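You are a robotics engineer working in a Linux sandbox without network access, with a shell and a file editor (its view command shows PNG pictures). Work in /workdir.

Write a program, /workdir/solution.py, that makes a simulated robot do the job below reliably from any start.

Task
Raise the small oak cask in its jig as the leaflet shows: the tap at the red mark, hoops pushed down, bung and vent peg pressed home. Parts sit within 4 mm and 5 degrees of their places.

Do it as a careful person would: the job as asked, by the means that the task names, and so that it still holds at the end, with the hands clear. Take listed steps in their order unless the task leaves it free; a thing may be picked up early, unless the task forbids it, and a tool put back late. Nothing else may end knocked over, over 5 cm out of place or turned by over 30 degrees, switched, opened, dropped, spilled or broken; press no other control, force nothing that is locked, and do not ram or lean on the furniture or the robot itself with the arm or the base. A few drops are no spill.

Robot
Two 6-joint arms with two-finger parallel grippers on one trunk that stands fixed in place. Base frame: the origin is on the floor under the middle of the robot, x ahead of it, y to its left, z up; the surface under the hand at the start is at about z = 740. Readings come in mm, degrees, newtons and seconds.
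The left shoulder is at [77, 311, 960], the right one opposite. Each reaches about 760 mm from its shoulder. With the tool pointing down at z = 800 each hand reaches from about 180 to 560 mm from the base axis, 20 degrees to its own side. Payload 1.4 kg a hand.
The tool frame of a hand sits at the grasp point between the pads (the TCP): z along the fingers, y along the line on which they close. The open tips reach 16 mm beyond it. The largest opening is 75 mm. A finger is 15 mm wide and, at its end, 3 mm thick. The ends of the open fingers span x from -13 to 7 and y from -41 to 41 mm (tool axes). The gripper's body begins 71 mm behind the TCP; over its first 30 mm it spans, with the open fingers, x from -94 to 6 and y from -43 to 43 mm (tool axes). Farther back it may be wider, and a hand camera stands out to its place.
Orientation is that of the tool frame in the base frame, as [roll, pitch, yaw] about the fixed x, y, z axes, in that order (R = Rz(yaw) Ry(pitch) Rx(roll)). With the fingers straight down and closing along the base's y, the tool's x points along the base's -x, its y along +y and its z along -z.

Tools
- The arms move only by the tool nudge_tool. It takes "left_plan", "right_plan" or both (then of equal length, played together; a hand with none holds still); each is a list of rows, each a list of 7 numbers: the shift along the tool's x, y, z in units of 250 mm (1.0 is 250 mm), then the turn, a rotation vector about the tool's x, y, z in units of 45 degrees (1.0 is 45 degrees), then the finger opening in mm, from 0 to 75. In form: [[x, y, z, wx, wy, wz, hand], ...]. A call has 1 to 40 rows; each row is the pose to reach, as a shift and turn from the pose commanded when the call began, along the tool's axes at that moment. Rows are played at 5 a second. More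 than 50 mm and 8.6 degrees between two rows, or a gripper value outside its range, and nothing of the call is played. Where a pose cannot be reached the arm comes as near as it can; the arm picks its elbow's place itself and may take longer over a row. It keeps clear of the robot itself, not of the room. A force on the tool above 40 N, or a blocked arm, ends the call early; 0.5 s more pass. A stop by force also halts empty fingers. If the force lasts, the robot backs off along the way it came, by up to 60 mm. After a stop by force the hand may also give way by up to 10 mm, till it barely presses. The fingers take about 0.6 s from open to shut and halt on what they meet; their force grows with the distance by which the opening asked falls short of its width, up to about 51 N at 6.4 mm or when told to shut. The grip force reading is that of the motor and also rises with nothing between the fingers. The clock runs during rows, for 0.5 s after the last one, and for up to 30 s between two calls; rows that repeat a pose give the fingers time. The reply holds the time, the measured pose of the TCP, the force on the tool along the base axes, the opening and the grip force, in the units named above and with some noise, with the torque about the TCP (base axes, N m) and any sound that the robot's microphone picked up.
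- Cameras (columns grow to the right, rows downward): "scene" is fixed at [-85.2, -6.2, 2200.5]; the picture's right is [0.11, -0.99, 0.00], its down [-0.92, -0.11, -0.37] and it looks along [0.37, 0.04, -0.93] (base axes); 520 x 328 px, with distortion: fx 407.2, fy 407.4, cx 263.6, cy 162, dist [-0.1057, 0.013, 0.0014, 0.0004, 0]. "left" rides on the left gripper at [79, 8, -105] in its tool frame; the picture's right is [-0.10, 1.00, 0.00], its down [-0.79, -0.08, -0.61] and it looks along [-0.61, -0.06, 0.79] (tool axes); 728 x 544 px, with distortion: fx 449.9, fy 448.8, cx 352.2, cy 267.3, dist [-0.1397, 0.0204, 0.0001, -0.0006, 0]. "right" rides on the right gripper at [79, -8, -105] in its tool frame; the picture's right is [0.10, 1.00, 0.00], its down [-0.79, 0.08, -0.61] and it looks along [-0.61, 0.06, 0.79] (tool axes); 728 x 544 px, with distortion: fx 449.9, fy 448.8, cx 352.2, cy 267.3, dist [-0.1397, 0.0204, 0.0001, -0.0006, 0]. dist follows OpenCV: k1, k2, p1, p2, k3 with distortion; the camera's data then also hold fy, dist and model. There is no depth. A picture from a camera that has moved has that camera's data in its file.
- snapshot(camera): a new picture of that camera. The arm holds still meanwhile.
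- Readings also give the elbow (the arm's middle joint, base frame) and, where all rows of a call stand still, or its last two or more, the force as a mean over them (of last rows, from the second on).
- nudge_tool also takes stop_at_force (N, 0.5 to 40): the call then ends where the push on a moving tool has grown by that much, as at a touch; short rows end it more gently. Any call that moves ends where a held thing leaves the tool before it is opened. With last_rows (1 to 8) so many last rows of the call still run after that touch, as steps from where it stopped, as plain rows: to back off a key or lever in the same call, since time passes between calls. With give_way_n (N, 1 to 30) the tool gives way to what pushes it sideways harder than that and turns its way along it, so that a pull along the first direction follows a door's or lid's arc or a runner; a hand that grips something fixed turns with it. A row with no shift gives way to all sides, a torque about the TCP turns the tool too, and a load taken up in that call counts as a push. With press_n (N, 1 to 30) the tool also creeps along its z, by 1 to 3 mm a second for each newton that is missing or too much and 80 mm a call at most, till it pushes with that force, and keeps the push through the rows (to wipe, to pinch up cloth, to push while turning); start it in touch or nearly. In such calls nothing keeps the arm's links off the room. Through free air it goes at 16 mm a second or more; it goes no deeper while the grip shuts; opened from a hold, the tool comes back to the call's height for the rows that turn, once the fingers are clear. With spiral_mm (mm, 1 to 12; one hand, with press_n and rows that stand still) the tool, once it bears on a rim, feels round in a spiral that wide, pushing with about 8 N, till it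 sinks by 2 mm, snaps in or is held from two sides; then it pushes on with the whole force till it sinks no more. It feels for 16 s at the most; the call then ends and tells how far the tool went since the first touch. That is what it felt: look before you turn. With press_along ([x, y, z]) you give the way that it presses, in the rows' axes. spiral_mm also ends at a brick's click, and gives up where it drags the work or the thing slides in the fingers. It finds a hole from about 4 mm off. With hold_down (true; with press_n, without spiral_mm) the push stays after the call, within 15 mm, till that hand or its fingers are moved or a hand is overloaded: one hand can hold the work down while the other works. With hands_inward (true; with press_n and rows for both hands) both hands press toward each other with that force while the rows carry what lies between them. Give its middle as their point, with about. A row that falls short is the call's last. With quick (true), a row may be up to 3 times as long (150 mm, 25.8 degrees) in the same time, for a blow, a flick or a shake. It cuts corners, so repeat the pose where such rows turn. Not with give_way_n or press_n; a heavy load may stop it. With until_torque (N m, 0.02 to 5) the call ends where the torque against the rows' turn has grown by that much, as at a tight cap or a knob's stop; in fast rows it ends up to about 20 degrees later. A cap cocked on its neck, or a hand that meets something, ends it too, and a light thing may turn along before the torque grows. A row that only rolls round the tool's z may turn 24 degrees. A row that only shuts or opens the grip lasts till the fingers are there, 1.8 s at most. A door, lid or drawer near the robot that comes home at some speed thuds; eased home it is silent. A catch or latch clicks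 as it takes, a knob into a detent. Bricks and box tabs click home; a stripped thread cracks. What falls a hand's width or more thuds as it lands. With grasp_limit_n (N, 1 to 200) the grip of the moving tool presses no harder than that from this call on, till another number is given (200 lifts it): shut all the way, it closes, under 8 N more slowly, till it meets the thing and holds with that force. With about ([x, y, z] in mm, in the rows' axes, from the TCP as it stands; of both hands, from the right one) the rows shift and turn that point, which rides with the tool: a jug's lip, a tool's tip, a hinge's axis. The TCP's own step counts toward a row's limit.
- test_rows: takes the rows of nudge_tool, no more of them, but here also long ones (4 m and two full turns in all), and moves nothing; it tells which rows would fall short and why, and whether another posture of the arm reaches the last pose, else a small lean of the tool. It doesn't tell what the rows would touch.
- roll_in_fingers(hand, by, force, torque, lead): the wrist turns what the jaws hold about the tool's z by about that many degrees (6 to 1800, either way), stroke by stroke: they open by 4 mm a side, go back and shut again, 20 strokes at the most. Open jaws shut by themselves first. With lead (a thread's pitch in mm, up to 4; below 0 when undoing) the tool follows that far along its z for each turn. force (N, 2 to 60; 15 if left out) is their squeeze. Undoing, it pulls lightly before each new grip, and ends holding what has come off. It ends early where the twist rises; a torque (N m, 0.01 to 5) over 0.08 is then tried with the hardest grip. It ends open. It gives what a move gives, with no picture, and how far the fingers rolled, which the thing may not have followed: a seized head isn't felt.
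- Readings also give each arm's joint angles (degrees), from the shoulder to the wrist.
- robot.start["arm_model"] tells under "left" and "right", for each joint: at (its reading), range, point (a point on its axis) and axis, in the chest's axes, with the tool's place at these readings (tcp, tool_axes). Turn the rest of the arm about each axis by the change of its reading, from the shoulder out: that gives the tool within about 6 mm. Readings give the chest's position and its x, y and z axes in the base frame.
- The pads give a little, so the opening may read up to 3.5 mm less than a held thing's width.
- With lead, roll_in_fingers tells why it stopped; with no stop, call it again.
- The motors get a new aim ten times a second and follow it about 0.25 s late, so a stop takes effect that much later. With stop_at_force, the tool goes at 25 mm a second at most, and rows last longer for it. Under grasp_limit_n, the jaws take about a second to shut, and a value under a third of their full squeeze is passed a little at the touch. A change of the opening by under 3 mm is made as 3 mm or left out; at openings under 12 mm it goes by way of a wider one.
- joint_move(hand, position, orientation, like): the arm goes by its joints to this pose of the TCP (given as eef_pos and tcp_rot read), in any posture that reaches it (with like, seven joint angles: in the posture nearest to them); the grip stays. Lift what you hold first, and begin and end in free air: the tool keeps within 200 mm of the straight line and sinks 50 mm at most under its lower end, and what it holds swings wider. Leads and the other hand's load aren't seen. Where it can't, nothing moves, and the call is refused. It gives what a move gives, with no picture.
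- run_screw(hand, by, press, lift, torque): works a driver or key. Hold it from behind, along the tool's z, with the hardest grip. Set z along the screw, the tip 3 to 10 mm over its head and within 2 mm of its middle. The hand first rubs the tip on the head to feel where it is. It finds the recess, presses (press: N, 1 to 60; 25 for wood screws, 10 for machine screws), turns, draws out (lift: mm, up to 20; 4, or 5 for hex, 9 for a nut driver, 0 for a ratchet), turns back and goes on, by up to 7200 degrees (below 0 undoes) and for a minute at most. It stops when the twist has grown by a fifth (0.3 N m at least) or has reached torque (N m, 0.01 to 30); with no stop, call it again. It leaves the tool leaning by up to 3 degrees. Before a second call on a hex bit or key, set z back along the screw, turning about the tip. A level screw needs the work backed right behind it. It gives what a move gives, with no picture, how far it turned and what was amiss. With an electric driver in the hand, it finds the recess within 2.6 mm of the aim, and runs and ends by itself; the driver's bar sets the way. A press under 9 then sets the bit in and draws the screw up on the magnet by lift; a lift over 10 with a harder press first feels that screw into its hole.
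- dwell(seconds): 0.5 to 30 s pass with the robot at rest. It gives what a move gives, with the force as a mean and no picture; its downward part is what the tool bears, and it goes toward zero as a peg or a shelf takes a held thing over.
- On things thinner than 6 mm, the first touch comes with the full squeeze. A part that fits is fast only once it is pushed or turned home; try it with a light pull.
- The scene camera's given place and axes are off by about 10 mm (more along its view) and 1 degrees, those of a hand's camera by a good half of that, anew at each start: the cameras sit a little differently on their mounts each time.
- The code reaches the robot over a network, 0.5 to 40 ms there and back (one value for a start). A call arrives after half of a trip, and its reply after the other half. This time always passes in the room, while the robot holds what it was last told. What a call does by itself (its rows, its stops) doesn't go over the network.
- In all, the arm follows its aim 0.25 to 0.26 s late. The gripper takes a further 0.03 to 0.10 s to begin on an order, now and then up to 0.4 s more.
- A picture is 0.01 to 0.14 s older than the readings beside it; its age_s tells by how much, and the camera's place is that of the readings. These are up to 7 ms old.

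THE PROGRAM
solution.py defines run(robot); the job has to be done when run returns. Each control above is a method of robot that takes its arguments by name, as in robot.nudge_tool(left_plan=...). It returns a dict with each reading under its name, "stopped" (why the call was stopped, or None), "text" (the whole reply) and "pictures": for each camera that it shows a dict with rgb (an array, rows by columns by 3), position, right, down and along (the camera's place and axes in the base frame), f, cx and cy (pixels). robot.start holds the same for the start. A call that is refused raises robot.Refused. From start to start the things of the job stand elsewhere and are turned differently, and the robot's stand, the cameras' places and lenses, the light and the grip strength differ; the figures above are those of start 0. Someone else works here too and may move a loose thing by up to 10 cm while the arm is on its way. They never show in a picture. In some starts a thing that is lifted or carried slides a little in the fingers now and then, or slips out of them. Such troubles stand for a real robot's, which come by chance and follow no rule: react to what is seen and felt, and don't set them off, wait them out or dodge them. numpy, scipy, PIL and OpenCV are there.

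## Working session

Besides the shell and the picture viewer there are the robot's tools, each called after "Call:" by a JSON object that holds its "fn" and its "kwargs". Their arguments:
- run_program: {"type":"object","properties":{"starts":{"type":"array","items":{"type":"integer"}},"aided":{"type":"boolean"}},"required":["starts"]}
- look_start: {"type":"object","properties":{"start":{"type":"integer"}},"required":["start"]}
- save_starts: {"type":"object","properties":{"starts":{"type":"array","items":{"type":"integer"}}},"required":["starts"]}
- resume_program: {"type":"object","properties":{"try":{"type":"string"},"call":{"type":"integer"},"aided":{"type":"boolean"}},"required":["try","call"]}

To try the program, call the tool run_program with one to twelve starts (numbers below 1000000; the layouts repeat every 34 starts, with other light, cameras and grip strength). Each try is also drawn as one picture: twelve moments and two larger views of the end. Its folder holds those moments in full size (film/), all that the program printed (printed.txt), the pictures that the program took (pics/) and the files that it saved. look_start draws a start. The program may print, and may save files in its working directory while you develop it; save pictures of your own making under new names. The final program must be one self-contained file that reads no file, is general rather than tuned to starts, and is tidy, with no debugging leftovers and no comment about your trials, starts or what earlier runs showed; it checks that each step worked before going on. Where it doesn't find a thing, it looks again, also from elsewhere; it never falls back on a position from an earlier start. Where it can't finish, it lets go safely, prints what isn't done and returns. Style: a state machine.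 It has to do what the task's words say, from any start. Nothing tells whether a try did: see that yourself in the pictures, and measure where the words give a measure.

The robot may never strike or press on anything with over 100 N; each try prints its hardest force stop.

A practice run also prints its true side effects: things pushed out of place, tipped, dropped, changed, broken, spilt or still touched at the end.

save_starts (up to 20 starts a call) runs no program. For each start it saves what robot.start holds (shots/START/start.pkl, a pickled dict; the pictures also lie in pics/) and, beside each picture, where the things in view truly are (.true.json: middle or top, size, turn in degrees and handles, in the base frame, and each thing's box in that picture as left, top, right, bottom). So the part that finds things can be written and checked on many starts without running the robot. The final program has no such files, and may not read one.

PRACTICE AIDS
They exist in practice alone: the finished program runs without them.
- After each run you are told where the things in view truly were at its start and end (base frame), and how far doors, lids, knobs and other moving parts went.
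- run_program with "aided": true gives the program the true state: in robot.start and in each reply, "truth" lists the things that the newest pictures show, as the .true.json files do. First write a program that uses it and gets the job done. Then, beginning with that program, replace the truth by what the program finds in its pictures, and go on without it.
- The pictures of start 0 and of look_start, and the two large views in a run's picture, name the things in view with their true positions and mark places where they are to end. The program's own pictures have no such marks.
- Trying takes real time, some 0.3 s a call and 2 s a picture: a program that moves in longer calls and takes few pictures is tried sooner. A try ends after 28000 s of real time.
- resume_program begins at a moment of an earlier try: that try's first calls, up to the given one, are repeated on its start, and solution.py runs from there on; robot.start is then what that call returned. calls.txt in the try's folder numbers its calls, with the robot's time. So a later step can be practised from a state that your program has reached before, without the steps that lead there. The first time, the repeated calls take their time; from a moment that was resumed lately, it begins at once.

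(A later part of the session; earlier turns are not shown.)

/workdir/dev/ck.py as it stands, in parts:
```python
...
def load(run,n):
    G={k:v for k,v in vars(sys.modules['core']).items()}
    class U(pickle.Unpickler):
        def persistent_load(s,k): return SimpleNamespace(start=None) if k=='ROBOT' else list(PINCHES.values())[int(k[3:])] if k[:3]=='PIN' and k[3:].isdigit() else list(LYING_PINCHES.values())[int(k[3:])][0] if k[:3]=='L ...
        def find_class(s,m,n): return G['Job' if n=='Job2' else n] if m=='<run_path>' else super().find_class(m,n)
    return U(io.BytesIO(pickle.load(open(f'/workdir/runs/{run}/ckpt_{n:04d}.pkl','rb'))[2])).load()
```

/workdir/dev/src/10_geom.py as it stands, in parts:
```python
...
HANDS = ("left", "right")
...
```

```bash
cd /workdir/dev; cat src/40_sight.py src/65_find.py src/67_survey.py
```

```text
# ---------------------------------------------------------------- sight

class View:
    """One picture, and the pose of the camera that took it."""

    def __init__(self, picture, at, hand=None):
        self.rgb = picture["rgb"]
        self.pose, self.hand = at, hand
        self.focal = np.array([picture["f"], picture.get("fy", picture["f"])], np.float32)
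        self.centre = np.array([picture["cx"], picture["cy"]], np.float32)
        self.lens = [float(k) for k in picture.get("dist", [0] * 5)]
        self.size = np.array([self.rgb.shape[1], self.rgb.shape[0] * (0.79 if hand else 1)])
        self.covered = np.zeros(self.rgb.shape[:2], np.uint8)

    @lru_cache(4)
    def light(self):
        """The picture in linear light, and its logarithm."""
        linear = cv2.GaussianBlur(cv2.LUT(self.rgb, np.float32(np.linspace(0, 1, 256) ** 2.2)), (0, 0), 0.7)
        return linear, cv2.log(255 * cv2.pow(linear, 1 / 2.2) + 8)

    def cover(self, blocks):
        """Marks the pixels that convex blocks hide, each given by its corners."""
        for corners in blocks:
            outline = cv2.convexHull(self.project(corners).astype(np.int32))
            cv2.fillConvexPoly(self.covered, outline, 1)
            cv2.polylines(self.covered, [outline], True, 1, 8)

    def pixels(self, points):
        """Where points given in the camera's frame appear."""
        depth = np.maximum(points[..., 2], 1.0)
        x, y = points[..., 0] / depth, points[..., 1] / depth
        r = np.minimum(x * x + y * y, 2.0)
        k1, k2, p1, p2, k3 = self.lens
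        gain = 1 + r * (k1 + r * (k2 + r * k3))
        bent = [x * gain + 2 * p1 * x * y + p2 * (r + 2 * x * x), y * gain + p1 * (r + 2 * y * y) + 2 * p2 * x * y]
        return np.stack(bent, -1) * self.focal + self.centre

    def project(self, points):
        return self.pixels(apply(inv(self.pose), points))

    def inside(self, pixels, border=5):
        return ((pixels > border) & (pixels < self.size - border)).all(-1)

    @lru_cache(32)
    def materials(self):
        """How likely each material is at each pixel (0 to 255); a hand camera's picture is halved for this."""
        tones = self.light()[1] @ TO_TONES.astype(np.float32)
        pixels, shown = self.shows(np.stack(grid(np.arange(230, 740, 9), np.arange(-480, 560, 9), [TABLE]), -1))
        bare = sample(tones, pixels[None, shown if shown.sum() > 50 else slice(None)])[0]
        common = np.median(bare, 0)
        for _ in range(3):
            common = np.median(bare[np.argsort(norm((bare - common) * [0.2, 1, 1]))[:len(bare) // 2]], 0)
        tones = (cv2.pyrDown(tones) if self.hand else tones) - common
        odds = []
        for kind, tone in enumerate(np.float32(TONES)):
            away = tones - tone
            away[..., 0] -= np.clip(away[..., 0], 0.2 * (kind == KIND["table"]), TOP_LIGHT)
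            odds.append(cv2.pow(1 + (away * away) @ np.float32([0.2, 0.055, 0.07]) ** -2 / 6, -5))
        return np.uint8(255 * np.array(odds) / (sum(odds) + 0.003))

    def chance(self, kinds, pixels):
        """How likely it is that the pixels show one of some materials."""
        return sample(self.materials()[kinds].sum(0, np.float32), pixels / (2 if self.hand else 1)) / 255

    def shows(self, points):
        """Pixels of points, and which of them lie in the picture and clear of the fingers."""
        seen = apply(inv(self.pose), points)
        pixels = self.pixels(seen)
        shown = self.inside(pixels) & (norm(seen[..., :2]) < 1.3 * seen[..., 2])
        return pixels, shown & (sample(self.covered, pixels.reshape(-1, pixels.shape[-2], 2)).reshape(shown.shape) == 0)

    @lru_cache(3)
    def slopes(self, blur):
        """Steps of log colour to the right and downward, at a scale of so many pixels."""
        soft = cv2.GaussianBlur(self.light()[1], (0, 0), blur)
        return [cv2.Sobel(soft, -1, dx, 1 - dx, ksize=1, scale=1.25 * np.hypot(blur, 1.5)) for dx in (1, 0)]


def sample(image, pixels):
    pixels = np.ascontiguousarray(pixels, np.float32)
    return cv2.remap(image, pixels, None, cv2.INTER_LINEAR, borderMode=cv2.BORDER_REPLICATE)


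def cast(scene, eye, rays):
    """Depth, material and normal of what each ray meets first, the table included."""
    depth = np.where(rays[:, 2] < -1e-3, (TABLE - eye[2]) / np.minimum(rays[:, 2], -1e-3), 1e4)
    beyond = (np.abs(eye[:2] + rays[:, :2] * depth[:, None] - [510, 80]) > [370, 580]).any(1)
    kind, normal = np.where(beyond, KIND["unknown"], KIND["table"]), np.tile(UP, (len(rays), 1))
    for body in scene:
        R = body.pose[:3, :3]
        t, material, facing = body.shape.cast(apply(inv(body.pose), eye), rays @ R)
        closer = t < depth
        depth[closer], kind[closer], normal[closer] = t[closer], material[closer], facing[closer] @ R.T
    return depth, kind, normal


def expect(view, body, scene, most=420):
    """The edges of a body that should show in a view, each with the colour step to look for."""
    to_camera = inv(view.pose) @ body.pose
    points, along = body.shape.outline(inv(to_camera)[:3, 3])
    seen, along = apply(to_camera, points), along @ to_camera[:3, :3].T
    across = np.cross(unit(seen), along)
    keep = np.flatnonzero((seen[:, 2] > 40) & view.inside(view.pixels(seen)) & (norm(across) > 0.25))
    keep = keep[np.linspace(0, len(keep) - 1, min(len(keep), 2 * most)).astype(int)]
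    points, seen, along, across = points[keep], seen[keep], along[keep], unit(across[keep])
    reach = norm(seen)
    probes = unit(seen) + np.multiply.outer(np.array([0.4, -0.4, 2.2, -2.2]) / view.focal[0], across)
    depth, kind, normal = cast(scene, view.pose[:3, 3], unit(probes).reshape(-1, 3) @ view.pose[:3, :3].T)
    depth, kind, normal = depth.reshape(4, -1), kind.reshape(4, -1), normal.reshape(4, -1, 3)
    shown = np.abs(np.minimum(depth[0], depth[1]) - reach) < 2.5
    differs = (kind[0] != kind[1]) | (np.abs(depth[0] - depth[1]) > 4) | ((normal[0] * normal[1]).sum(1) < 0.8)
    vague = kind == KIND["unknown"]
    clean = (kind[:2] == kind[2:]).all(0) & (depth > reach + np.where(vague, 25, -12)).all(0)
    colour = COLOURS[kind] + TOP_LIGHT * normal[..., 2:]
    step = (colour[0] + colour[2] - colour[1] - colour[3]) / 2
    light = step.mean(1, keepdims=True)
    probe = unit((step - light) / 0.08 ** 2 + light / 0.33 ** 2)
    signed = ((kind[0] != kind[1]) | (np.abs(light[:, 0]) > 0.17)) & ~vague.any(0)
    probe[~signed] = unit([1, 1, 1])
    pixels = view.pixels(seen)
    tangent = unit(view.pixels(seen + along) - pixels)
    normal = np.c_[-tangent[:, 1], tangent[:, 0]]
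    normal *= np.sign(((view.pixels(seen + across) - pixels) * normal).sum(1))[:, None]
    keep = np.flatnonzero(shown & differs & clean)
    keep = keep[np.linspace(0, len(keep) - 1, min(len(keep), most)).astype(int)]
    return SimpleNamespace(
        view=view, body=body, points=points[keep], pixels=pixels[keep], normal=normal[keep], probe=probe[keep],
        size=np.clip((step * probe).sum(1) * signed, 0.25, 0.6)[keep], signed=signed[keep], firm=(kind[0] != kind[1])[keep])


def measure(edges, reach):
    """Adds to expected edges the four likeliest offsets (pixels along their normals) and their strengths."""
    count = len(edges.points)
    steps = np.arange(-reach - 1, reach + 2)
    tangent = edges.normal[:, ::-1] * [-1, 1]
    at = (edges.pixels[:, None, None] + edges.normal[:, None, None] * steps[:, None, None]
          + tangent[:, None, None] * np.linspace(-2.4, 2.4, 5)[:, None]).reshape(count, -1, 2)
    linear, log = [sample(image, at).reshape(count, -1, 5, 3).mean(2) for image in edges.view.light()]
    response = ((log[:, 2:] - log[:, :-2]) * edges.probe[:, None]).sum(2) / (0.3 * edges.size[:, None])
    response = np.where(edges.signed[:, None], response, np.abs(response))
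    peak = np.where((response == ndimage.maximum_filter1d(response, 3, axis=1)) & (response > 0.3), response, 0)
    peak[:, [0, -1]] = 0
    rows, best = np.arange(count)[:, None], np.argsort(-peak, axis=1)[:, :4]
    edges.strength = np.minimum(peak[rows, best], 1) ** 1.5 * np.where(edges.firm, 1, 0.6)[:, None]
    best = np.clip(best, 2, 2 * reach - 2)
    change = (linear[:, 2:] - linear[:, :-2]) / (linear.mean(1, keepdims=True) + 1e-3)
    curve = np.stack([(change[rows, best + k] * change[rows, best]).sum(2) for k in range(-2, 3)], -1)
    top = curve[..., 1:4].argmax(-1) + 1
    a, b, c = [np.take_along_axis(curve, (top + k)[..., None], -1)[..., 0] for k in (-1, 0, 1)]
    edges.offset = best + top - 2 - reach + np.clip(0.5 * (c - a) / np.maximum(2 * b - a - c, 1e-9), -0.7, 0.7)
    return edges


class Loose:
    """Lets the pose of a body or a view vary: by so many mm and degrees (one sigma) in a pivot frame."""

    def __init__(self, thing, sigma, pivot=np.eye(4), riders=()):
        self.thing, self.sigma = thing, np.asarray(sigma, float)
        self.frame = thing.pose @ pivot
        self.seats = {item: inv(self.frame) @ item.pose for item in (thing, *riders)}
        self.state, self.covariance = np.zeros(6), np.eye(6)

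    def poses(self, item, states):
        return self.frame @ twist(states * self.sigma) @ self.seats[item]

    def set(self, state):
        self.state = state
        for item in self.seats:
            item.pose = self.poses(item, state)

    def moves(self, edges):
        return edges.view in self.seats or edges.body in self.seats

    def pixels(self, edges, states):
        camera, body = [self.poses(item, states) if item in self.seats else item.pose for item in (edges.view, edges.body)]
        return edges.view.pixels(apply(inv(camera) @ body, edges.points))


def thin(edges, count):
    """The firmest edges, at most so many."""
    order = np.flatnonzero(edges.firm if edges.firm.sum() > 25 else np.ones_like(edges.firm))
    order = order[np.linspace(0, len(order) - 1, min(len(order), count)).astype(int)]
    return SimpleNamespace(**{k: v[order] if isinstance(v, np.ndarray) else v for k, v in vars(edges).items()})


def agreement(edges, pixels, blur):
    """How well the picture shows the expected steps at each set of pixels, summed over the edges."""
    right, down = [sample(slope, pixels) for slope in edges.view.slopes(blur)]
    response = ((right * edges.normal[:, :1] + down * edges.normal[:, 1:]) * edges.probe).sum(-1) / edges.size
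    response = np.where(edges.signed, response, 0.5 * np.abs(response))
    return (np.clip(response, -0.2, 0.8) * edges.view.inside(pixels, 2)).sum(-1)


def close_in(loose, expected):
    """Coarse step: draws poses from the prior and closes in on those that suit the pictures best."""
    expected = [thin(e, max(30, 130 // len(expected))) for e in expected]
    rng = np.random.default_rng(0)
    states = np.r_[[loose.state], rng.normal(size=(2500, 6)) * 1.2]
    for blur, spread in ((5.0, 0.3), (3.0, 0.15), (2.0, 0.07), (1.5, 0.0)):
        score = sum(agreement(e, loose.pixels(e, states), blur) for e in expected) - 0.25 * (states ** 2).sum(1)
        best = states[np.argsort(-score)[:30]]
        states = np.r_[best, best[(rng.random(1200) ** 2 * 30).astype(int)] + spread * rng.normal(size=(1200, 6))]
    loose.set(best[0])


def shares(residual, strength, scale):
    weight = strength * np.exp(-0.5 * (residual / scale) ** 2)
    return weight / (weight.sum(1, keepdims=True) + 0.12)


def fit(views, bodies, scene, loose, coarse=()):
    """Moves the loose things until the edges of the bodies lie on the edges in the pictures.

    scene(view) lists all that the view may show. Returns for each body the share of its edges against other
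    materials that were found, their number, and the share found of the fainter edges within it.
    """
    def expected(wanted=lambda view, body: True):
        pairs = [(view, body) for view in views for body in bodies if wanted(view, body)]
        return [e for e in (expect(view, body, scene(view)) for view, body in pairs) if len(e.points) > 3]

    for k, item in enumerate(coarse):
        unsure = [thing for later in coarse[k + 1:] for thing in later.seats]
        edges = expected(lambda view, body: (body in item.seats) != (view in item.seats) and body not in unsure)
        if edges:
            close_in(item, edges)
    nudges = np.r_[np.zeros((1, 6)), 1e-3 * np.eye(6)]
    size = 6 * len(loose)
    for reach, scales in ((11, (5, 4, 3, 2.5)), (6, (2, 1.5, 1.2, 1.2, 1.2))):
        marks = [measure(e, reach) for e in expected()]
        for scale in scales:
            A, b = np.eye(size), -np.concatenate([np.zeros(0)] + [item.state for item in loose])
            for e in marks:
                J = np.zeros((len(e.points), size))
                for k, item in enumerate(loose):
                    if item.moves(e):
                        moved = item.pixels(e, item.state + nudges)
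                        J[:, 6 * k:6 * k + 6] = 1e3 * ((moved[1:] - moved[0]) * e.normal).sum(-1).T
                now = ((e.view.project(apply(e.body.pose, e.points)) - e.pixels) * e.normal).sum(1)
                residual = e.offset - now[:, None]
                e.found = shares(residual, e.strength, scale)
                weight = e.found / (0.8 * scale ** 2)
                A += (J.T * weight.sum(1)) @ J
                b += J.T @ (weight * residual).sum(1)
            covariance = inv(A)
            for k, item in enumerate(loose):
                part = slice(6 * k, 6 * k + 6)
                item.set(item.state + (1.3 if scale > 1.2 else 1) * covariance[part] @ b)
                item.covariance = covariance[part, part] * np.outer(item.sigma, item.sigma)
    result = {}
    for body in bodies:
        found, firm = np.hstack([np.zeros((2, 0))] + [[e.found.sum(1), e.firm] for e in marks if e.body is body])
        share, faint, overall = [(found * part).sum() / (0.88 * part.sum() + 2) for part in (firm, 1 - firm, 1 + 0 * firm)]
        result[body] = SimpleNamespace(share=share, faint=faint, overall=overall, count=int(firm.sum()))
    return result


def mosaic(views, x, y, z, kinds):
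    """Maps at height z of how likely some materials are, and of how well each place was seen."""
    points = np.stack(grid(x, y, [TABLE + z]), -1).reshape(len(x), len(y), 3)
    likely, weight = np.zeros((len(kinds), len(x), len(y))), np.full((len(x), len(y)), 1e-3)
    for view in views:
        pixels, shown = view.shows(points)
        steep = shown * unit(view.pose[:3, 3] - points)[..., 2] ** 3
        likely += [steep * view.chance(WOODS if kind in WOODS else [kind], pixels) for kind in kinds]
        weight += steep
    return np.float32(likely / weight), weight


def candidates(views, shape, yaws, middle, reach, count, rest=np.eye(4), step=2.5):
    """The likeliest poses of a shape that rests on the table in a given way, from the colours in the views."""
    x, y = [np.arange(c - r, c + r, step) for c, r in zip(middle, reach)]
    corners = apply(rest, shape.corners)
    _, width, height = np.ptp(corners, axis=0)
    kinds = sorted({*shape.kinds, *(tube[4] for tube in shape.tubes)} - {KIND["unknown"]})
    likely, weight = mosaic(views, x, y, corners[:, 2].min() + 0.6 * height, kinds + [KIND["oak"]])
    hidden = np.float32(np.where(weight < 0.01, 0.35, 0.5 * likely[-1]))
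    size = int((norm(corners[:, :2]).max() + 0.5 * height + 14) / step)
    down = np.stack(grid(*[np.arange(-size, size + 1) * step] * 2, [-1e4]), -1)
    scores = []
    for yaw in yaws:
        back = inv(turn(2, yaw) @ rest)
        depth, kind, _ = [a.reshape(2 * size + 1, -1) for a in shape.cast(apply(back, UP * 1e4), unit(down) @ back[:3, :3].T)]
        solid = np.isfinite(depth)
        gap = ndimage.distance_transform_edt(~solid) * step
        around = np.minimum(gap / (0.5 * height), 1) * (gap < 0.5 * height + 12)
        score = 0
        for material, alike in zip(kinds, likely):
            on = solid & (kind == material)
            inside, outside = [cv2.filter2D(image, -1, np.float32(part / max(part.sum(), 1)), borderType=cv2.BORDER_CONSTANT)
                               for image, part in ((alike + hidden, on), (alike, around))]
            score = score + (inside - outside) * (1 if on.sum() > 0.1 * solid.sum() else 0.3)
        scores.append(score)
    scores, found = np.array(scores), []
    while len(found) < count and scores.max() > 0.12:
        k, i, j = np.unravel_index(scores.argmax(), scores.shape)
        found.append((on_table(x[i], y[j], yaws[k]) @ rest, scores[k, i, j]))
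        scores[:, np.hypot(x[:, None] - x[i], y - y[j]) < max(12, 0.3 * width)] = 0
    return found


# ---------------------------------------------------------------- finding things

WHOLE_TABLE = (540.0, 40.0), (330.0, 600.0)


def refine(cell, views, body, sigma, riders=(), pivot=np.eye(4)):
    """Fits a body, with all that rides on it, to the three views that show it best. Returns how well it fits."""
    group = [body, *riders]
    points = apply(body.pose, body.shape.skin())

    def scene(view):
        return [other for other in cell.scene(view) if other not in group] + group

    def merit(view, shown):
        return -shown / norm(view.pose[:3, 3] - body.pose[:3, 3])

    views = sorted(views, key=lambda view: merit(view, view.shows(points)[1].mean()))[:6]
    if len(views) > 3:
        views = sorted(views, key=lambda view: merit(view, expect(view, body, scene(view)).firm.sum()))[:3]
    loose = Loose(body, sigma, pivot, riders)
    cameras = [Loose(view, [1.5, 1.5, 1.5, 0.3, 0.3, 0.3]) for view in views] if len(views) > 1 else []
    results = fit(views, group, scene, [loose, *cameras], [loose])
    for camera in cameras:
        camera.set(np.zeros(6))
    result = results[body]
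    result.riders = [results[rider].share for rider in riders]
    return result


def seen(result, least=0.62):
    return result.share > least and result.count > 10


def vacant(cell, body, skip=()):
    """Whether a body is clear of all that is known."""
    points = apply(body.pose, 0.8 * body.shape.skin() * [1, 1, 0.5] + body.shape.middle * [0.2, 0.2, 0.5])
    return all(other.shape.distance(apply(inv(other.pose), points), np.zeros(len(points))).min() > -4
               and norm(other.pose[:3, 3] - body.pose[:3, 3]) > 15
               for other in cell.bodies.values() if other is not body and other not in skip)


def find_rack(cell, views, name, region=WHOLE_TABLE):
    """Adds a rack that is not known yet, and the staves that stand in it."""
    for at, _ in candidates(views, RACK, np.arange(-180, 0, 4), *region, 12, step=4.0):
        if not vacant(cell, Body(name, RACK, at)):
            continue
        trials = []
        for flip in (0, 180):
            rack = Body(name, RACK, at @ shift(*RACK.middle[:2], 0) @ turn(2, flip) @ shift(*-RACK.middle[:2], 0))
            staves = [Body(f"{name} stave {k}", STAVE, rack.pose @ socket, rack) for k, socket in enumerate(SOCKETS)]
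            result = refine(cell, views, rack, [6, 6, 0.3, 0.08, 0.08, 2.5], staves)
            trials.append((result.share + np.mean(result.riders), result, rack, staves))
        _, result, rack, staves = max(trials, key=lambda trial: trial[0])
        if seen(result) and np.median(result.riders) > 0.4 and vacant(cell, rack):
            cell.bodies.update({body.name: body for body in (rack, *staves)})
            return True
    return False


def find_tap(cell, views):
    """Marks the stave that shows brass on its round face."""
    def brass(stave):
        spots = apply(stave.pose, np.stack(grid([74, 82], [-3, 3], [40, 46]), -1))
        facing = [view for view in views if apply(inv(stave.pose), view.pose[:3, 3])[0] > 90]
        shown = [(view, *view.shows(spots)) for view in facing]
        return np.mean([view.chance([KIND["brass"]], pixels[None]).mean() for view, pixels, ok in shown if ok.all()] or [0])

    stave = max(cell.staves(), key=brass, default=None)
    if stave is None or brass(stave) < 0.25:
        return False
    stave.shape = TAP_STAVE
    return True


def find_flat(cell, views, name, shape, region=WHOLE_TABLE):
    """Adds a hoop or a lid that lies on the table, or moves it to where it lies now."""
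    with cell.without(cell.bodies.get(name)):
        for at, _ in candidates(views, shape, [0], *region, 6):
            trial = Body(name, shape, at)
            if vacant(cell, trial) and identify(cell, views, trial):
                break
        else:
            return False
    cell.bodies.setdefault(name, trial).pose = trial.pose
    return True


def identify(cell, views, body):
    """Fits a flat part near its supposed pose. The two lids differ only in their inner edges."""
    result = refine(cell, views, body, [6, 6, 0.5, 0.3, 0.3, 12 * (body.shape is BOTTOM)])
    if body.shape is BOTTOM and seen(result):
        turned = [Body(body.name, BOTTOM, body.pose @ turn(2, 36 * k)) for k in range(5)]
        fits = [(refine(cell, views, each, [0.7, 0.7, 0.3, 0.2, 0.2, 1]), each.pose) for each in turned]
        result, body.pose = max(fits, key=lambda pair: pair[0].faint)
    return seen(result) and (result.faint > 0.62 or body.shape not in (BOTTOM, HEAD))


def find_tray(cell, views, region=WHOLE_TABLE):
    """Adds the tray with the bung and the vent peg in it."""
    for spot, _ in candidates(views, BUNG, [0], *region, 3, shift(0, 0, TRAY_SEATS["bung"][2, 3])):
        for at, _ in candidates(views, TRAY, np.arange(-180, 0, 10), spot[:2, 3], (45, 45), 2):
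            yaw = heading(at[:, 0]) + 180 * (apply(inv(at), spot[:3, 3])[0] > 0)
            tray = Body("tray", TRAY, spot @ turn(2, yaw) @ inv(TRAY_SEATS["bung"]))
            riders = [Body(name, shape, tray.pose @ TRAY_SEATS[name], tray) for name, shape in (("bung", BUNG), ("peg", PEG))]
            result = refine(cell, views, tray, [4, 4, 0.5, 0.3, 0.3, 10], riders)
            if seen(result) and result.riders[0] > 0.5:
                cell.bodies.update({body.name: body for body in (tray, *riders)})
                return True
    return False


def find_leaflet(cell, views):
    """Puts the leaflet's fence at the near edge of the wide white patch beyond the jig."""
    x, y = np.arange(cell.bodies["jig"].pose[0, 3] + 110, 1000, 4), np.arange(-450, 650, 10)
    white = ndimage.binary_opening(mosaic(views, x, y, 0, [KIND["unknown"]])[0][0] > 0.4, np.ones((3, 8)))
    wide = np.flatnonzero(white.sum(1) > 18)
    if len(wide):
        span = y[white[wide[0]:wide[0] + 5].any(0)]
        cell.leaflet.shape = Shape().box(0, 200, span[0] - 15, span[-1] + 15, -20, 330, "unknown", False)
        cell.leaflet.pose = on_table(x[wide[0]] - 6, 0) @ turn(1, 12)


FLAT_PARTS = {"first iron hoop": IRON, "second iron hoop": IRON, "copper hoop": COPPER, "bottom": BOTTOM, "head": HEAD}
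SWEEPS = [{"left": [(430, 400), (660, 420), (660, 120), (500, 90)], "right": [(440, -380), (660, -250), (400, -130), (600, -30)]},
          {"left": [(350, 250), (550, 520), (750, 450), (700, 250), (720, 30)],
           "right": [(330, 0), (350, -300), (520, -470), (720, -330), (700, -100)]}]


def look_down(cell, arm, spot, distance=(300, 420)):
    """A picture of a spot on the table from as steeply above as the arm can get; None if it cannot."""
    target = np.r_[spot[:2], TABLE + 10]
    arm.local = np.eye(4)
    options = cell.viewpoints(arm, target, distance, (35, 88))
    options = options[arm.gaps(options) > 20] if len(options) else options
    if not len(options):
        return None
    steep = unit((arm.tool(options) @ arm.calibration.mount())[:, :3, 3] - target)[:, 2]
    clear = cell.visible(arm, options, target + ring(35, 0, 6), []).mean(1)
    try:
        arm.travel(options[np.argmax(steep + clear - np.abs(options[:, 4:]).sum(1) / 300)], 75)
    except NoWay:
        return None
    return cell.look(arm)


def find_all(cell, views):
    """Adds what is not known yet, and returns the names of what is still missing."""
    cell.renew(views)
    missing = [name for name in ("first rack", "second rack") if name not in cell.bodies and not find_rack(cell, views, name)]
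    if not any(stave.shape is TAP_STAVE for stave in cell.staves()) and not find_tap(cell, views):
        missing.append("tap stave")
    missing += [name for name, shape in FLAT_PARTS.items() if name not in cell.bodies and not find_flat(cell, views, name, shape)]
    if "tray" not in cell.bodies and not find_tray(cell, views):
        missing.append("tray")
    return missing


def survey(cell):
    """Sweeps the table with both hand cameras, calibrates the arms on the jig and finds all parts."""
    views = [cell.view_of(arm, cell.robot.start["pictures"][arm.hand]) for arm in cell.arms.values()]
    for view in views:
        cell.sight_fingers(view)
        cell.arms[view.hand].calibration.update(np.eye(4), np.zeros(3))
    for arm in sorted(cell.arms.values(), key=lambda arm: -arm.tool()[2, 3]):
        cell.park(arm)
    missing = ["jig"]
    for sweep in SWEEPS:
        for arm in cell.arms.values():
            views += filter(None, (look_down(cell, arm, spot) for spot in sweep[arm.hand]))
            if "jig" not in cell.bodies:
                at = next((at for at in map(cell.sight_jig, views[:-5:-1]) if at is not None), None)
                if at is not None:
                    cell.add("jig", JIG, at)
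            if "jig" in cell.bodies and len(arm.calibration.sightings) < 4:
                views += cell.calibrate(arm, (280, 380), 6 if cell.jig_free else 4)
                cell.jig_free = False
            cell.park(arm)
        missing = find_all(cell, views) if "jig" in cell.bodies else missing
        if not missing:
            find_leaflet(cell, views)
            first, second = cell.bodies["first iron hoop"], cell.bodies["second iron hoop"]
            if norm(first.centre() - cell.bodies["jig"].centre()) > norm(second.centre() - cell.bodies["jig"].centre()):
                first.pose, second.pose = second.pose, first.pose
            return
    raise Trouble("not found: " + ", ".join(missing))
```

```bash
cd /workdir/dev; cat build.py dbg.py job.py ed.py ck.py st.sh lg.sh; cat t29.py; cat t24.py; cat fake.py world.py
```

```text
import glob,sys,os
parts=[f for f in sorted(glob.glob('/workdir/dev/src/*.py'))]
s=''.join(open(f).read() for f in parts)
for x in sys.argv[1:]: s+='\n\n'+open('/workdir/dev/'+x).read()
compile(s,'solution.py','exec'); open('/workdir/solution.py','w').write(s); print(len(s.splitlines()),'lines')
# ---- practice only
import pickle as _pk, time as _tm, sys as _sys, traceback as _tb
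np.set_printoptions(precision=1,suppress=True,linewidth=200)
DBG=SimpleNamespace(snaps=0,calls=0,fits=[],truth={},t0=_tm.time(),clock=0,log=[])
SHAPES={k:v for k,v in list(globals().items()) if isinstance(v,Shape)}
_LOG=open('log.txt','w')
def P(*a):
    print('[%d %ds %ds]'%(DBG.calls,DBG.clock,_tm.process_time()),*[('%.2f'%x if isinstance(x,(float,np.floating)) else x) for x in a],file=_LOG,flush=True)
class Rec:
    def __init__(s,r): s._r=r; s.start=r.start; s.Refused=r.Refused; [p.__setitem__('id','000_'+c) for c,p in (r.start.get('pictures') or {}).items()]; DBG.truth=r.start.get('truth',[])
    def __getattr__(s,n):
        f=getattr(s._r,n)
        def g(**k):
            r=f(**k); DBG.calls+=1; DBG.clock=r.get('clock',DBG.clock)
            for c,p in (r.get('pictures') or {}).items(): p['id']='%03d_%s'%(DBG.calls,c); p['k']=DBG.snaps; DBG.snaps+=1
            if r.get('truth'): DBG.truth=r['truth']
            if r.get('stopped') or any(w in r['text'] for w in ('short','heard')): P('REPLY',n,r.get('stopped'),[l for l in r['text'].split('\n') if 'short' in l or not l.startswith(('left','right','chest','clock','stop'))])
            if 'clock' in r and 'left_eef_pos' in r: DBG.last=r
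            return r
        return g
_vinit=View.__init__
def _vi(s,picture,at,hand=None):
    _vinit(s,picture,at,hand); s.meta={k:v for k,v in picture.items() if k!='rgb'}
View.__init__=_vi
def _sh(sh):
    for k,v in SHAPES.items():
        if v is sh: return k
    return ('raw',sh.planes,sh.kinds,sh.tubes,sh.edges,sh.corners)
_fit=fit
def fit(views,bodies,scene,loose,coarse=()):
    ids={}; B=[]
    def ref(b):
        if b not in ids: ids[b]=len(B); B.append([b,b.pose.copy()])
        return ids[b]
    rec=dict(call=DBG.calls,by=_sys._getframe(1).f_code.co_name,views=[(v.meta,v.pose.copy(),v.hand,[ref(b) for b in scene(v)]) for v in views],bodies=[ref(b) for b in bodies])
    key=lambda t:('v',views.index(t)) if isinstance(t,View) else ('b',ref(t))
    rec['loose']=[([key(t) for t in l.seats if not isinstance(t,View) or t in views],l.sigma,l.frame,l in coarse) for l in loose]
    r=_fit(views,bodies,scene,loose,coarse)
    rec['B']=[(b.name,_sh(b.shape),p,b.pose.copy()) for b,p in B]; rec['after']=[v.pose.copy() for v in views]; rec['res']=[vars(r[b]) for b in bodies]
    DBG.fits.append(rec)
    if rec['by'] not in QUIET: P(' fit#%d'%(len(DBG.fits)-1),rec['by'],[v.meta['id'] for v in views][:3],' '.join('%s %.2f/%.2f/%d'%(b.name,r[b].share,r[b].faint,r[b].count) for b in bodies if r[b].count),*[l.state*l.sigma for l in loose[:4]])
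    return r
QUIET={'sight_fingers','sight_jig','refine'}
def guarded(f):
    def run(robot):
        try: f(Rec(robot))
        except BaseException as e: _tb.print_exc(file=_LOG); _LOG.flush(); print('CRASH',repr(e))
        _pk.dump((DBG.fits,DBG.log,DBG.snaps),open('fits.pkl','wb'))
    return run
import io as _io, glob as _gl
def _glob_ids():
    G={k:v for k,v in globals().items() if isinstance(v,(Shape,Pinch,type)) and not k.startswith('_') and getattr(v,'__module__',None)==Shape.__module__}
    G.update({'PIN%d'%i:p for i,p in enumerate(PINCHES.values())}); G.update({'LIE%d'%i:p[0] for i,p in enumerate(LYING_PINCHES.values()) if i>1}); return G
def ckpt(tag,obj,robot):
    G={id(v):k for k,v in _glob_ids().items()}
    class K(_pk.Pickler):
        def persistent_id(s,o): return 'ROBOT' if o is robot else G.get(id(o))
    f=_io.BytesIO(); K(f).dump(obj)
    key=(round(DBG.last['clock'],1),tuple(np.round(DBG.last['left_eef_pos'],1)),tuple(np.round(DBG.last['right_eef_pos'],1)))
    _pk.dump((key,DBG.calls,f.getvalue()),open('ckpt_%04d.pkl'%DBG.calls,'wb')); P('CKPT',tag)
def restore(robot):
    st=robot.start
    if not st.get('clock'): return None
    G=_glob_ids(); best=None
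    for f in _gl.glob('/workdir/runs/*/ckpt_*.pkl'):
        key,calls,data=_pk.load(open(f,'rb')); d=abs(key[0]-st['clock'])/20+norm(np.subtract(key[1],st['left_eef_pos']))+norm(np.subtract(key[2],st['right_eef_pos']))
        if best is None or d<best[0]: best=(d,f,calls,data)
    class U(_pk.Unpickler):
        def persistent_load(s,k): return robot if k=='ROBOT' else G[k]
    DBG.calls=best[2]; DBG.last=st; P('RESUME',best[1],best[0]); return U(_io.BytesIO(best[3])).load()
def truth(name,near=None):
    T=[t for t in DBG.truth if name in t['name']]
    return T if near is None else min(T,key=lambda t:norm(np.subtract(t['centre'],near)),default=None)
def ut(T): return untwist(T)

def _wrap(name,after):
    f=globals()[name]
    def g(*a,**k):
        r=f(*a,**k); after(r,*a,**k); return r
    globals()[name]=g
_off=offset
def _rel(b):
    c=DBG.cell; J=c.bodies['jig'].pose
    if b.shape in (STAVE,TAP_STAVE):
        k=int(norm(apply(J@SLOTS,[FOOT])[:,0]-apply(b.pose,FOOT)).argmin()); return k,_off(J@SLOTS[k],b,FOOT),ut(inv(J@SLOTS[k])@b.pose)[3:]
    T=inv(J)@b.pose; return T[:3,3],np.degrees(T[:2,2]),round(float(heading(T[:,0])),1)
_wrap('bear',lambda r,arm,target,force,point=(0,0,0),*a,**k: P('  bear',np.array(force,float),'->',*_rel(arm.held),'w',arm.width))
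_wrap('steer',lambda r,arm,target,point=(0,0,0),*a,**k: P('  steer',_off(target,arm.held,point)))
_wrap('locate',lambda r,cell,views,anchors,body,*a,**k: P('  locate',body.name,r,*(_rel(body) if norm(body.pose[:2,3]-cell.bodies['jig'].pose[:2,3])<60 else ())))
_wrap('reach_for',lambda r,cell,m: P('  reached',m.body.name,m.arm.hand,'lean %d'%np.degrees(np.arccos(-m.grasp[2,2])).round(),'skew %d'%untwist(m.grasp@inv(m.hold))[5].round(),'err',apply(m.arm.tool(),[0,0,12])-apply(m.body.pose@m.grasp,[0,0,12])))
_wrap('pick',lambda r,cell,m: P('  picked',m.body.name,m.arm.hand,'w',m.arm.width,'q',m.arm.q))
_wrap('watch',lambda r,cell,arm,points,*a,**k: P('  watch from',(arm.tool()@arm.calibration.mount())[:3,3]-points.mean(0)))
_ease=Arm.ease
def _e(s,T,step=4.0,force=None,point=(0,0,0),fade=8,tremor=1.8):
    q0=s.q.copy(); _ease(s,T,step,force,point,fade,tremor)
    DBG.log.append(('ease',DBG.calls,s.hand,q0,s.solve(np.reshape(T,(-1,4,4))[-1])[0],s.q.copy(),s.command.copy(),s.held and s.held.name,force,fade,tremor,s.sag.copy(),s.force.copy()))
Arm.ease=_e
_play=Arm.play
def _p(s,Q):
    A=np.r_[[s.q],Q]; lead=s.lead(Q[-1]).copy(); _play(s,Q); DBG.log.append(('play',s.hand,A[-4:],s.q.copy(),lead,s.held and s.held.name))
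Arm.play=_p
DBG.n=('',)
def tr(*n):
    return ' '.join('%s%s/%s'%(t['name'].split()[0],tuple(int(x) for x in t['centre']),t['tilt']) for t in DBG.truth if any(k in t['name'] for k in n))
def tilts():
    d={int(round(((t['yaw']+90)%360)/36))%10:t['tilt'] for t in DBG.truth if 'stave' in t['name'] and norm(np.subtract(t['centre'][:2],DBG.cell.bodies['jig'].pose[:2,3]))<90}
    return ''.join(str(min(9,int(d[k]))) if k in d else '-' for k in range(10))
def tnear(b):
    t=truth(b.name.split()[-1] if b.name in SEATS else 'stave',b.centre()); return t and (t['name'],(np.array(t['centre'])-b.centre()).round(),t['yaw'],t['tilt'])
_wrap('measure_leans',lambda r,*a:P('  leans',r,tilts()))
_wrap('push_stave',lambda r,cell,*a:P('  pushed',*a))
_wrap('hoop_heights',lambda r,cell,v,h:P('  heights',r,tnear(h)))
_wrap('recognise',lambda r,cell,v,b,g:P('  recognise',r,len(v),len(g),b.centre(),'tilt',tilt(b.pose),'z',b.pose[:3,2],'x',b.pose[:3,0],tnear(b)))
_wrap('follow_stand',lambda r,cell,v,b:P('  stand',b.name,b.pose[:2,3],heading(b.pose[:,0])))
_wrap('shove',lambda r,cell,b,a:P('  shoved to',b.centre(),tnear(b)))
_sh0=Arm.shut
def _s(s,*a,**k): _sh0(s,*a,**k); P('  shut',s.width)
Arm.shut=_s
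_th=Arm.thrust
def _t(s,T,f,p): _th(s,T,f,p); P('  thrust',f[2],s.held and _rel(s.held),s.cell.snapped,s.force)
Arm.thrust=_t
_wrap('work_in',lambda r,arm,*a:P('  work_in',r))
HOOK={}; FIRST='choose'
class Job2(Job):
    def run(s,state):
        while state:
            n=state.__name__; m=s.move
            if n=='choose':
                s.cell.note(s.cell.robot.dwell(seconds=0.5)); ckpt('choose',s,s.cell.robot)
                if m: P('DONE',m.body.name,m.body.stand and m.body.stand.name,tnear(m.body),tilts())
                if 'choose' in HOOK and HOOK['choose'](s): return
            elif n=='fetch': P('STATE fetch',m.body.name,m.arm.hand,'pinch',STAVE_PINCHES.index(m.pinch) if m.pinch in STAVE_PINCHES else '','lean %d'%np.degrees(np.arccos(-m.grasp[2,2])).round(),'from',slot_of(s.cell,m.body),'slot',getattr(m,'slot',''))
            elif n!='place': P('STATE',n)
            try:
                if n in HOOK and n!='choose': HOOK[n](s)
                state=state()
            except Exception as t:
                s.trouble,s.setbacks=t,s.setbacks+1
                P('TROUBLE',n,s.setbacks,repr(t))
                if not isinstance(t,Trouble): _tb.print_exc(file=_LOG); _LOG.flush()
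                state=s.recover if s.setbacks<PATIENCE else s.give_up
        P('END',[p.name for p in s.remaining()] if s.surveyed else 'unsurveyed'); print('END left',len(s.remaining()) if s.surveyed else 'all','clock',DBG.clock)
@guarded
def run(robot):
    job=restore(robot)
    if isinstance(job,Cell):
        cell,job=job,Job2(robot); job.cell=cell; cell.snapped=False; job.surveyed=True; cell.fences=[f for f in cell.fences if f is not getattr(cell,'unseen',0)]
        for b in cell.bodies.values(): b.__dict__.setdefault('stand',None)
    job=job or Job2(robot); DBG.cell=job.cell
    job.run(getattr(job,FIRST) if job.surveyed else job.survey)
import re
def sub(f,a,b,n=1):
    s=open('/workdir/dev/src/'+f).read(); assert s.count(a)>=1,(f,a)
    if n: assert s.count(a)==n,(f,a,s.count(a))
    open('/workdir/dev/src/'+f,'w').write(s.replace(a,b))
def cut(f,start,end,new=''):
    s=open('/workdir/dev/src/'+f).read(); i=s.index(start); j=s.index(end,i+1) if end else len(s)
    open('/workdir/dev/src/'+f,'w').write(s[:i]+new+s[j:])
def app(f,t): open('/workdir/dev/src/'+f,'a').write(t)
from off import *
import io
def load(run,n):
    G={k:v for k,v in vars(sys.modules['core']).items()}
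    class U(pickle.Unpickler):
        def persistent_load(s,k): return SimpleNamespace(start=None) if k=='ROBOT' else list(PINCHES.values())[int(k[3:])] if k[:3]=='PIN' and k[3:].isdigit() else list(LYING_PINCHES.values())[int(k[3:])][0] if k[:3]=='LIE' else G['Job' if k=='Job2' else k]
        def find_class(s,m,n): return G['Job' if n=='Job2' else n] if m=='<run_path>' else super().find_class(m,n)
    return U(io.BytesIO(pickle.load(open(f'/workdir/runs/{run}/ckpt_{n:04d}.pkl','rb'))[2])).load()
#!/bin/bash
# st.sh run : troubles and states other than the plain ones
for r in "$@"; do echo == $r; grep -E "STATE|TROUBLE|END|thrust|REPLY|recognise|stand |shoved|pushed" /workdir/runs/$r/log.txt | grep -v -E "STATE (fetch|recover|survey|finish|press)" | sed -E 's/^\[([0-9]+) [0-9]+s [0-9]+s\] +/\1 /; s/(first|second) rack stave [0-9]/st/g; s/ +/ /g; s/\[ /[/g; s/ \]/]/g; s/array//g' | cut -c1-170; done
#!/bin/bash
# lg.sh run from to : compact log between call numbers
awk -v a=$2 -v b=$3 '{n=substr($1,2)+0; if(n>=a&&n<=b)print}' /workdir/runs/$1/log.txt | grep -v -E "${4:- fit#|CKPT}" | sed -E 's/^\[([0-9]+) [0-9]+s [0-9]+s\] +/\1 /; s/(first|second) rack stave [0-9]/st/g; s/ +/ /g; s/\[ /[/g; s/ \]/]/g' | cut -c1-${5:-150}
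from ck import *
job=load('046_start0',424); cell=job.cell
b=StavePlanner(cell).first_move().body
G=grid(range(250, 601, 50), range(-200, 301, 50), range(0, 360, 20), range(70, 400, 40))
places = on_table(*G) @ shift(*-FOOT)
leans=np.arange(-20,71,5)
for hand in HANDS:
    arm=cell.arms[hand]; giver=cell.other(arm)
    print('taker',hand)
    for fl in (0,1):
        print('  maxh',[ (int(l),int(G[3][np.isfinite(strain(arm,places@BY_FACES.poses[fl*19+i],36)[1])].max(initial=0))) for i,l in enumerate(leans) if i%2==0])
    if hand=='left': continue
    for k in range(len(BY_EDGES.holds)):
        h=BY_EDGES.holds[k]
        if abs(h[2,3]-80)>14 or k//76!=2 or (k%19) not in (2,4,7,10): continue
        g,f=strain(giver,places@h,0); ok=np.flatnonzero(np.isfinite(f)); out=[]
        if len(ok):
            ok=ok[giver.gaps(g[0,ok],65,[b,arm],False)>25]
        for fl in (0,1):
          for i in (4,6,8,10,12,14):
            if not len(ok): out.append(0); continue
            tk,s=strain(arm,places[ok]@BY_FACES.poses[fl*19+i],36); j=np.flatnonzero(np.isfinite(s))
            out.append(sum(apart(giver.spheres(g[:1,ok[x]],65),arm.spheres(tk[0,x],30))[0]>35 for x in j[::max(1,len(j)//30)])*max(1,len(j)//30))
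        print('  ',k,'z',h[:3,2].round(1),'x',h[:3,0].round(1),len(ok),'minh',G[3][ok].min(initial=999),[int(o) for o in out])
from fake import *
import fake
X=[]
_play=Arm.play
def play(s,Q):
    if s.held: 
        p=apply(s.tool(Q)@s.grip,[s.held.shape.middle])[:,0]; X.append((p[:,0].min(),p[:,2].max()-TABLE))
    _play(s,Q)
Arm.play=play
G['sight_held']=lambda *a,**k:True
for i in map(int,sys.argv[1:]):
    cell=world(i); B=cell.bodies; jig=B['jig']; jig.pose=on_table(490 if jig.pose[0,3]<525 else 540,90); t=time.time(); X.clear()
    B['first iron hoop'].pose=jig.pose@shift(0,0,15); B['bottom'].pose=jig.pose@shift(0,0,29)@turn(2,90); B['bottom'].stand=B['first iron hoop'].stand=jig
    while any(s.stand is not jig for s in cell.staves()):
        m=StavePlanner(cell).first_move(); pick(cell,m); stand_in_slot(cell,m); m.body.stand=jig
    for n in ('copper hoop','second iron hoop','head','bung','peg'):
        b=B[n]; m=plan_move(cell,b,entries(cell,b)); pick(cell,m); T=bring(cell,m.arm,m.pinch,entries(cell,b)); let_go(m.arm,m.pinch); b.pose=jig.pose@shift(0,0,SEATS[n]); b.stand=jig
    print(i,[(int(a),int(b)) for a,b in X[1::2]],round(time.time()-t))
"""dry run: a robot that follows its commands exactly; no pictures"""
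import world as W, core, sys, numpy as np, time
from core import *
G=core.__dict__
class Fake:
    def __init__(s,cell): s.cell=cell; s.clock=0; s.start=cell.robot.start
def send(self,commands,opening=None,**o):
    if opening is not None: self.opening=float(np.clip(opening,0,75))
    self.command=np.array(commands[-1]); self.q=self.command-self.sag; self.cell.robot.clock+=0.5+0.2*len(commands)
    self.width=self.opening if self.opening>1 else getattr(self,'expect',0); self.carry()
Arm.shut=lambda s,w,o=0,squeeze=200:s.send([s.command]*5,o)
G["PEEK"]=lambda *a:None
Arm.send=send; Arm.deflection=lambda s,f,p,q:np.zeros(6)
from collections import defaultdict
def look(cell,arm): cell.robot.clock+=1.2
Cell.look=look
G['locate']=lambda *a,**k:True
_bear=G['bear']
G['bear']=lambda arm,t,f,*a,**k:_bear(arm,raised(t,-3*(f[0]<0)),f,*a,**k)
_pick=G['pick']
def pick(cell,m): m.arm.expect=m.pinch.width; _pick(cell,m)
G['pick']=pick
def world(i):
    cell=W.world(i); cell.robot=Fake(cell)
    for a in cell.arms.values(): a.command=a.q.copy()
    for o,n in (('iron 1','first iron hoop'),('iron 2','second iron hoop'),('copper','copper hoop')):
        cell.bodies[n]=cell.bodies.pop(o); cell.bodies[n].name=n
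    for n in ('bung','peg'): cell.bodies[n].stand=cell.bodies['tray']
    return cell
if __name__=='__main__':
  for i in map(int,sys.argv[1:]):
    cell=world(i); jig=cell.bodies['jig']; B=cell.bodies; t=time.time(); out=[]
    B['first iron hoop'].pose=jig.pose@shift(0,0,15); B['bottom'].pose=jig.pose@shift(0,0,29)@turn(2,90); B['bottom'].stand=B['first iron hoop'].stand=jig
    try:
        while any(s.stand is not jig for s in cell.staves()):
            m=StavePlanner(cell).first_move(); out.append('%s%s%d>%d'%(m.arm.hand[0],'fst'[STAVE_PINCHES.index(m.pinch)],np.degrees(np.arccos(-m.grasp[2,2])).round(),m.slot))
            pick(cell,m); stand_in_slot(cell,m.arm,m.pinch,m.slot)
    except Trouble as e: out.append('FAIL '+str(e))
    print(i,' '.join(out),round(cell.robot.clock),round(time.time()-t),flush=True)
from core import *
from lay import layout
JIGS=pickle.load(open('/workdir/dev/jigs.pkl','rb'))
def world(i):
    T=layout(i); cell=Cell(SimpleNamespace(start=pickle.load(open(f'/workdir/shots/{i}/start.pkl','rb'))))
    g=lambda n:[t for t in T if t['name']==n]
    j=JIGS[i][:2] if i not in (3,12) else (485,85)
    cell.add('jig',JIG,on_table(*j)); pass
    for k,t in enumerate(sorted(g('iron hoop'),key=lambda t:t['centre'][1])): cell.add('iron %d'%(k+1),IRON,on_table(*t['centre'][:2]))
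    for n,m,s in (('copper','copper hoop',COPPER),('bottom','cask bottom',BOTTOM),('head','cask head',HEAD)):
        t=g(m)[0]; cell.add(n,s,on_table(*t['centre'][:2],t['yaw']))
    t=g('rubber bung')[0]; tr=cell.add('tray',TRAY,on_table(*t['centre'][:2],t['yaw']+90,7)@inv(TRAY_SEATS['bung']))
    cell.add('bung',BUNG,tr.pose@TRAY_SEATS['bung']); cell.add('peg',PEG,tr.pose@TRAY_SEATS['peg'])
    L=[t for t in g('oak stave') if t['centre'][1]>150]; R=[t for t in g('oak stave') if t['centre'][1]<150]
    for n,S in (('rack 1',R),('rack 2',L)):
        yaw=S[0]['yaw']; c=np.mean([t['centre'][:2] for t in S],0)
        at=on_table(*c,yaw)@shift(-26*(5-len(S)),-1,0); cell.add(n,RACK,at)
        for k in range(5): cell.add(f'{n} stave {k}',TAP_STAVE if (n,k)==('rack 1',0) else STAVE,at@SOCKETS[k]).stand=cell.bodies[n]
    cell.leaflet.pose=on_table(max(740,j[0]+250),0)@turn(1,12); cell.leaflet.shape=Shape().box(0,200,j[1]-230,j[1]+200,-20,330,'unknown',False)
    for a in cell.arms.values(): a.q=np.array([18.0*(1 if a.hand=='left' else -1),-25,112,55,0,0])
    return cell
def lean(G): return np.degrees(np.arctan2(-G[2,0]*-1,-G[2,2]))
if __name__=='__main__':
  for i in range(34):
    cell=world(i); J=cell.bodies['jig'].pose; B=cell.bodies; out=[]; t=time.time()
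    def go(n,targets):
        m=plan_move(cell,B[n],PINCHES[B[n].shape],targets)
        out.append('%s:%s'%(n,'--' if m is None else '%s%d(%.1f)'%(m.arm.hand[0],lean(m.grasp).round(),m.cost))); B[n].pose=targets[0]
    go('iron 1',J@shift(0,0,14)@AROUND); go('bottom',J@shift(0,0,28)@turn(2,[90,-90]))
    for k,s in enumerate(cell.staves()): s.pose=J@shift(0,0,14)@turn(2,36*k)
    go('copper',J@shift(0,0,162)@AROUND); B['copper'].pose=J@shift(0,0,104)
    go('iron 2',J@shift(0,0,160)@AROUND); B['iron 2'].pose=J@shift(0,0,144)
    go('head',J@shift(0,0,155)@AROUND); go('bung',J@shift(0,0,163)@AROUND); go('peg',J@shift(0,0,178)@AROUND)
    print(i,' '.join(out),round(time.time()-t,1))
```

```bash
cd /workdir/dev; cat > t31.py <<'E'
from ck import *
import glob
job=load('046_start0',424); cell=job.cell
for a in cell.arms.values(): print(a.hand, a.kinematics.limits.round(1).tolist(), a.calibration.values[:6].round(1), a.sag.round(2))
st=pickle.load(open('/workdir/shots/0/start.pkl','rb')); print(st['arm_model']['left']['range'], st['arm_model']['left']['at'])
# all ease records: aim vs reached for wrist pitch
for f in sorted(glob.glob('/workdir/runs/04[3-6]*/fits.pkl')):
    try: log=pickle.load(open(f,'rb'))[1]
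    except Exception as e: print(f,e); continue
    E=[e for e in log if e[0]=='ease']
    for hand in HANDS:
        A=np.array([[e[4][3],e[5][3],e[6][3]] for e in E if e[2]==hand])
        if len(A): print(f.split('/')[3],hand,'max aim %.1f max reached %.1f'%(A[:,0].max(),A[:,1].max()), 'n aim>88',(A[:,0]>88).sum(), 'err there',np.round((A[:,1]-A[:,0])[A[:,0]>88][:14],1))
E
python t31.py
```

```text
left [[-173.0, 148.0], [-88.0, 118.0], [-11.8, 161.2], [-74.2, 101.8], [-88.0, 88.0], [-118.0, 118.0]] [ 0.   0.7 -0.6 -0.1  0.6  0.3] [-0.01 -0.04 -0.57 -0.22 -0.76  0.24]
right [[-148.0, 173.0], [-88.0, 118.0], [-11.8, 161.2], [-74.2, 101.8], [-88.0, 88.0], [-118.0, 118.0]] [-0.2  0.3  0.5  1.  -0.5 -3.1] [-0.02 -0.23 -0.24  0.16  0.01  0.04]
[[-148.0, 173.0], [-88.0, 118.0], [0.0, 0.0], [2.0, 175.0], [-88.0, 88.0], [2.0, 178.0], [-118.0, 118.0]] [-33.52, 5.58, 0.0, 93.69, 80.75, 90.68, -33.26]
043_start4 left max aim 76.9 max reached 77.0 n aim>88 0 err there []
044_start4 left max aim 50.8 max reached 40.7 n aim>88 0 err there []
045_start13 left max aim 91.0 max reached 90.9 n aim>88 5 err there [ 0.2 -0.9 -0.4 -0.1 -0. ]
045_start13 right max aim 81.6 max reached 81.3 n aim>88 0 err there []
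045_start6 left max aim 80.4 max reached 80.2 n aim>88 0 err there []
045_start6 right max aim 71.0 max reached 70.6 n aim>88 0 err there []
045_start9 left max aim 90.8 max reached 91.0 n aim>88 5 err there [ 0.5  0.4  0.4 -0.2  0.1]
045_start9 right max aim 94.6 max reached 94.1 n aim>88 6 err there [-0.1  0.2 -0.1 -0.5 -0.3  0. ]
046_start0 left max aim 83.6 max reached 83.9 n aim>88 0 err there []
046_start0 right max aim 82.4 max reached 81.9 n aim>88 0 err there []
046_start5 left max aim 99.7 max reached 95.0 n aim>88 20 err there [-3.6 -3.  -5.3 -6.8 -9.7 -8.9 -5.7 -0.3 -0.9 -0.1 -0.1 -2.1 -2.2 -3.7]
046_start5 right max aim 86.6 max reached 87.1 n aim>88 0 err there []
```

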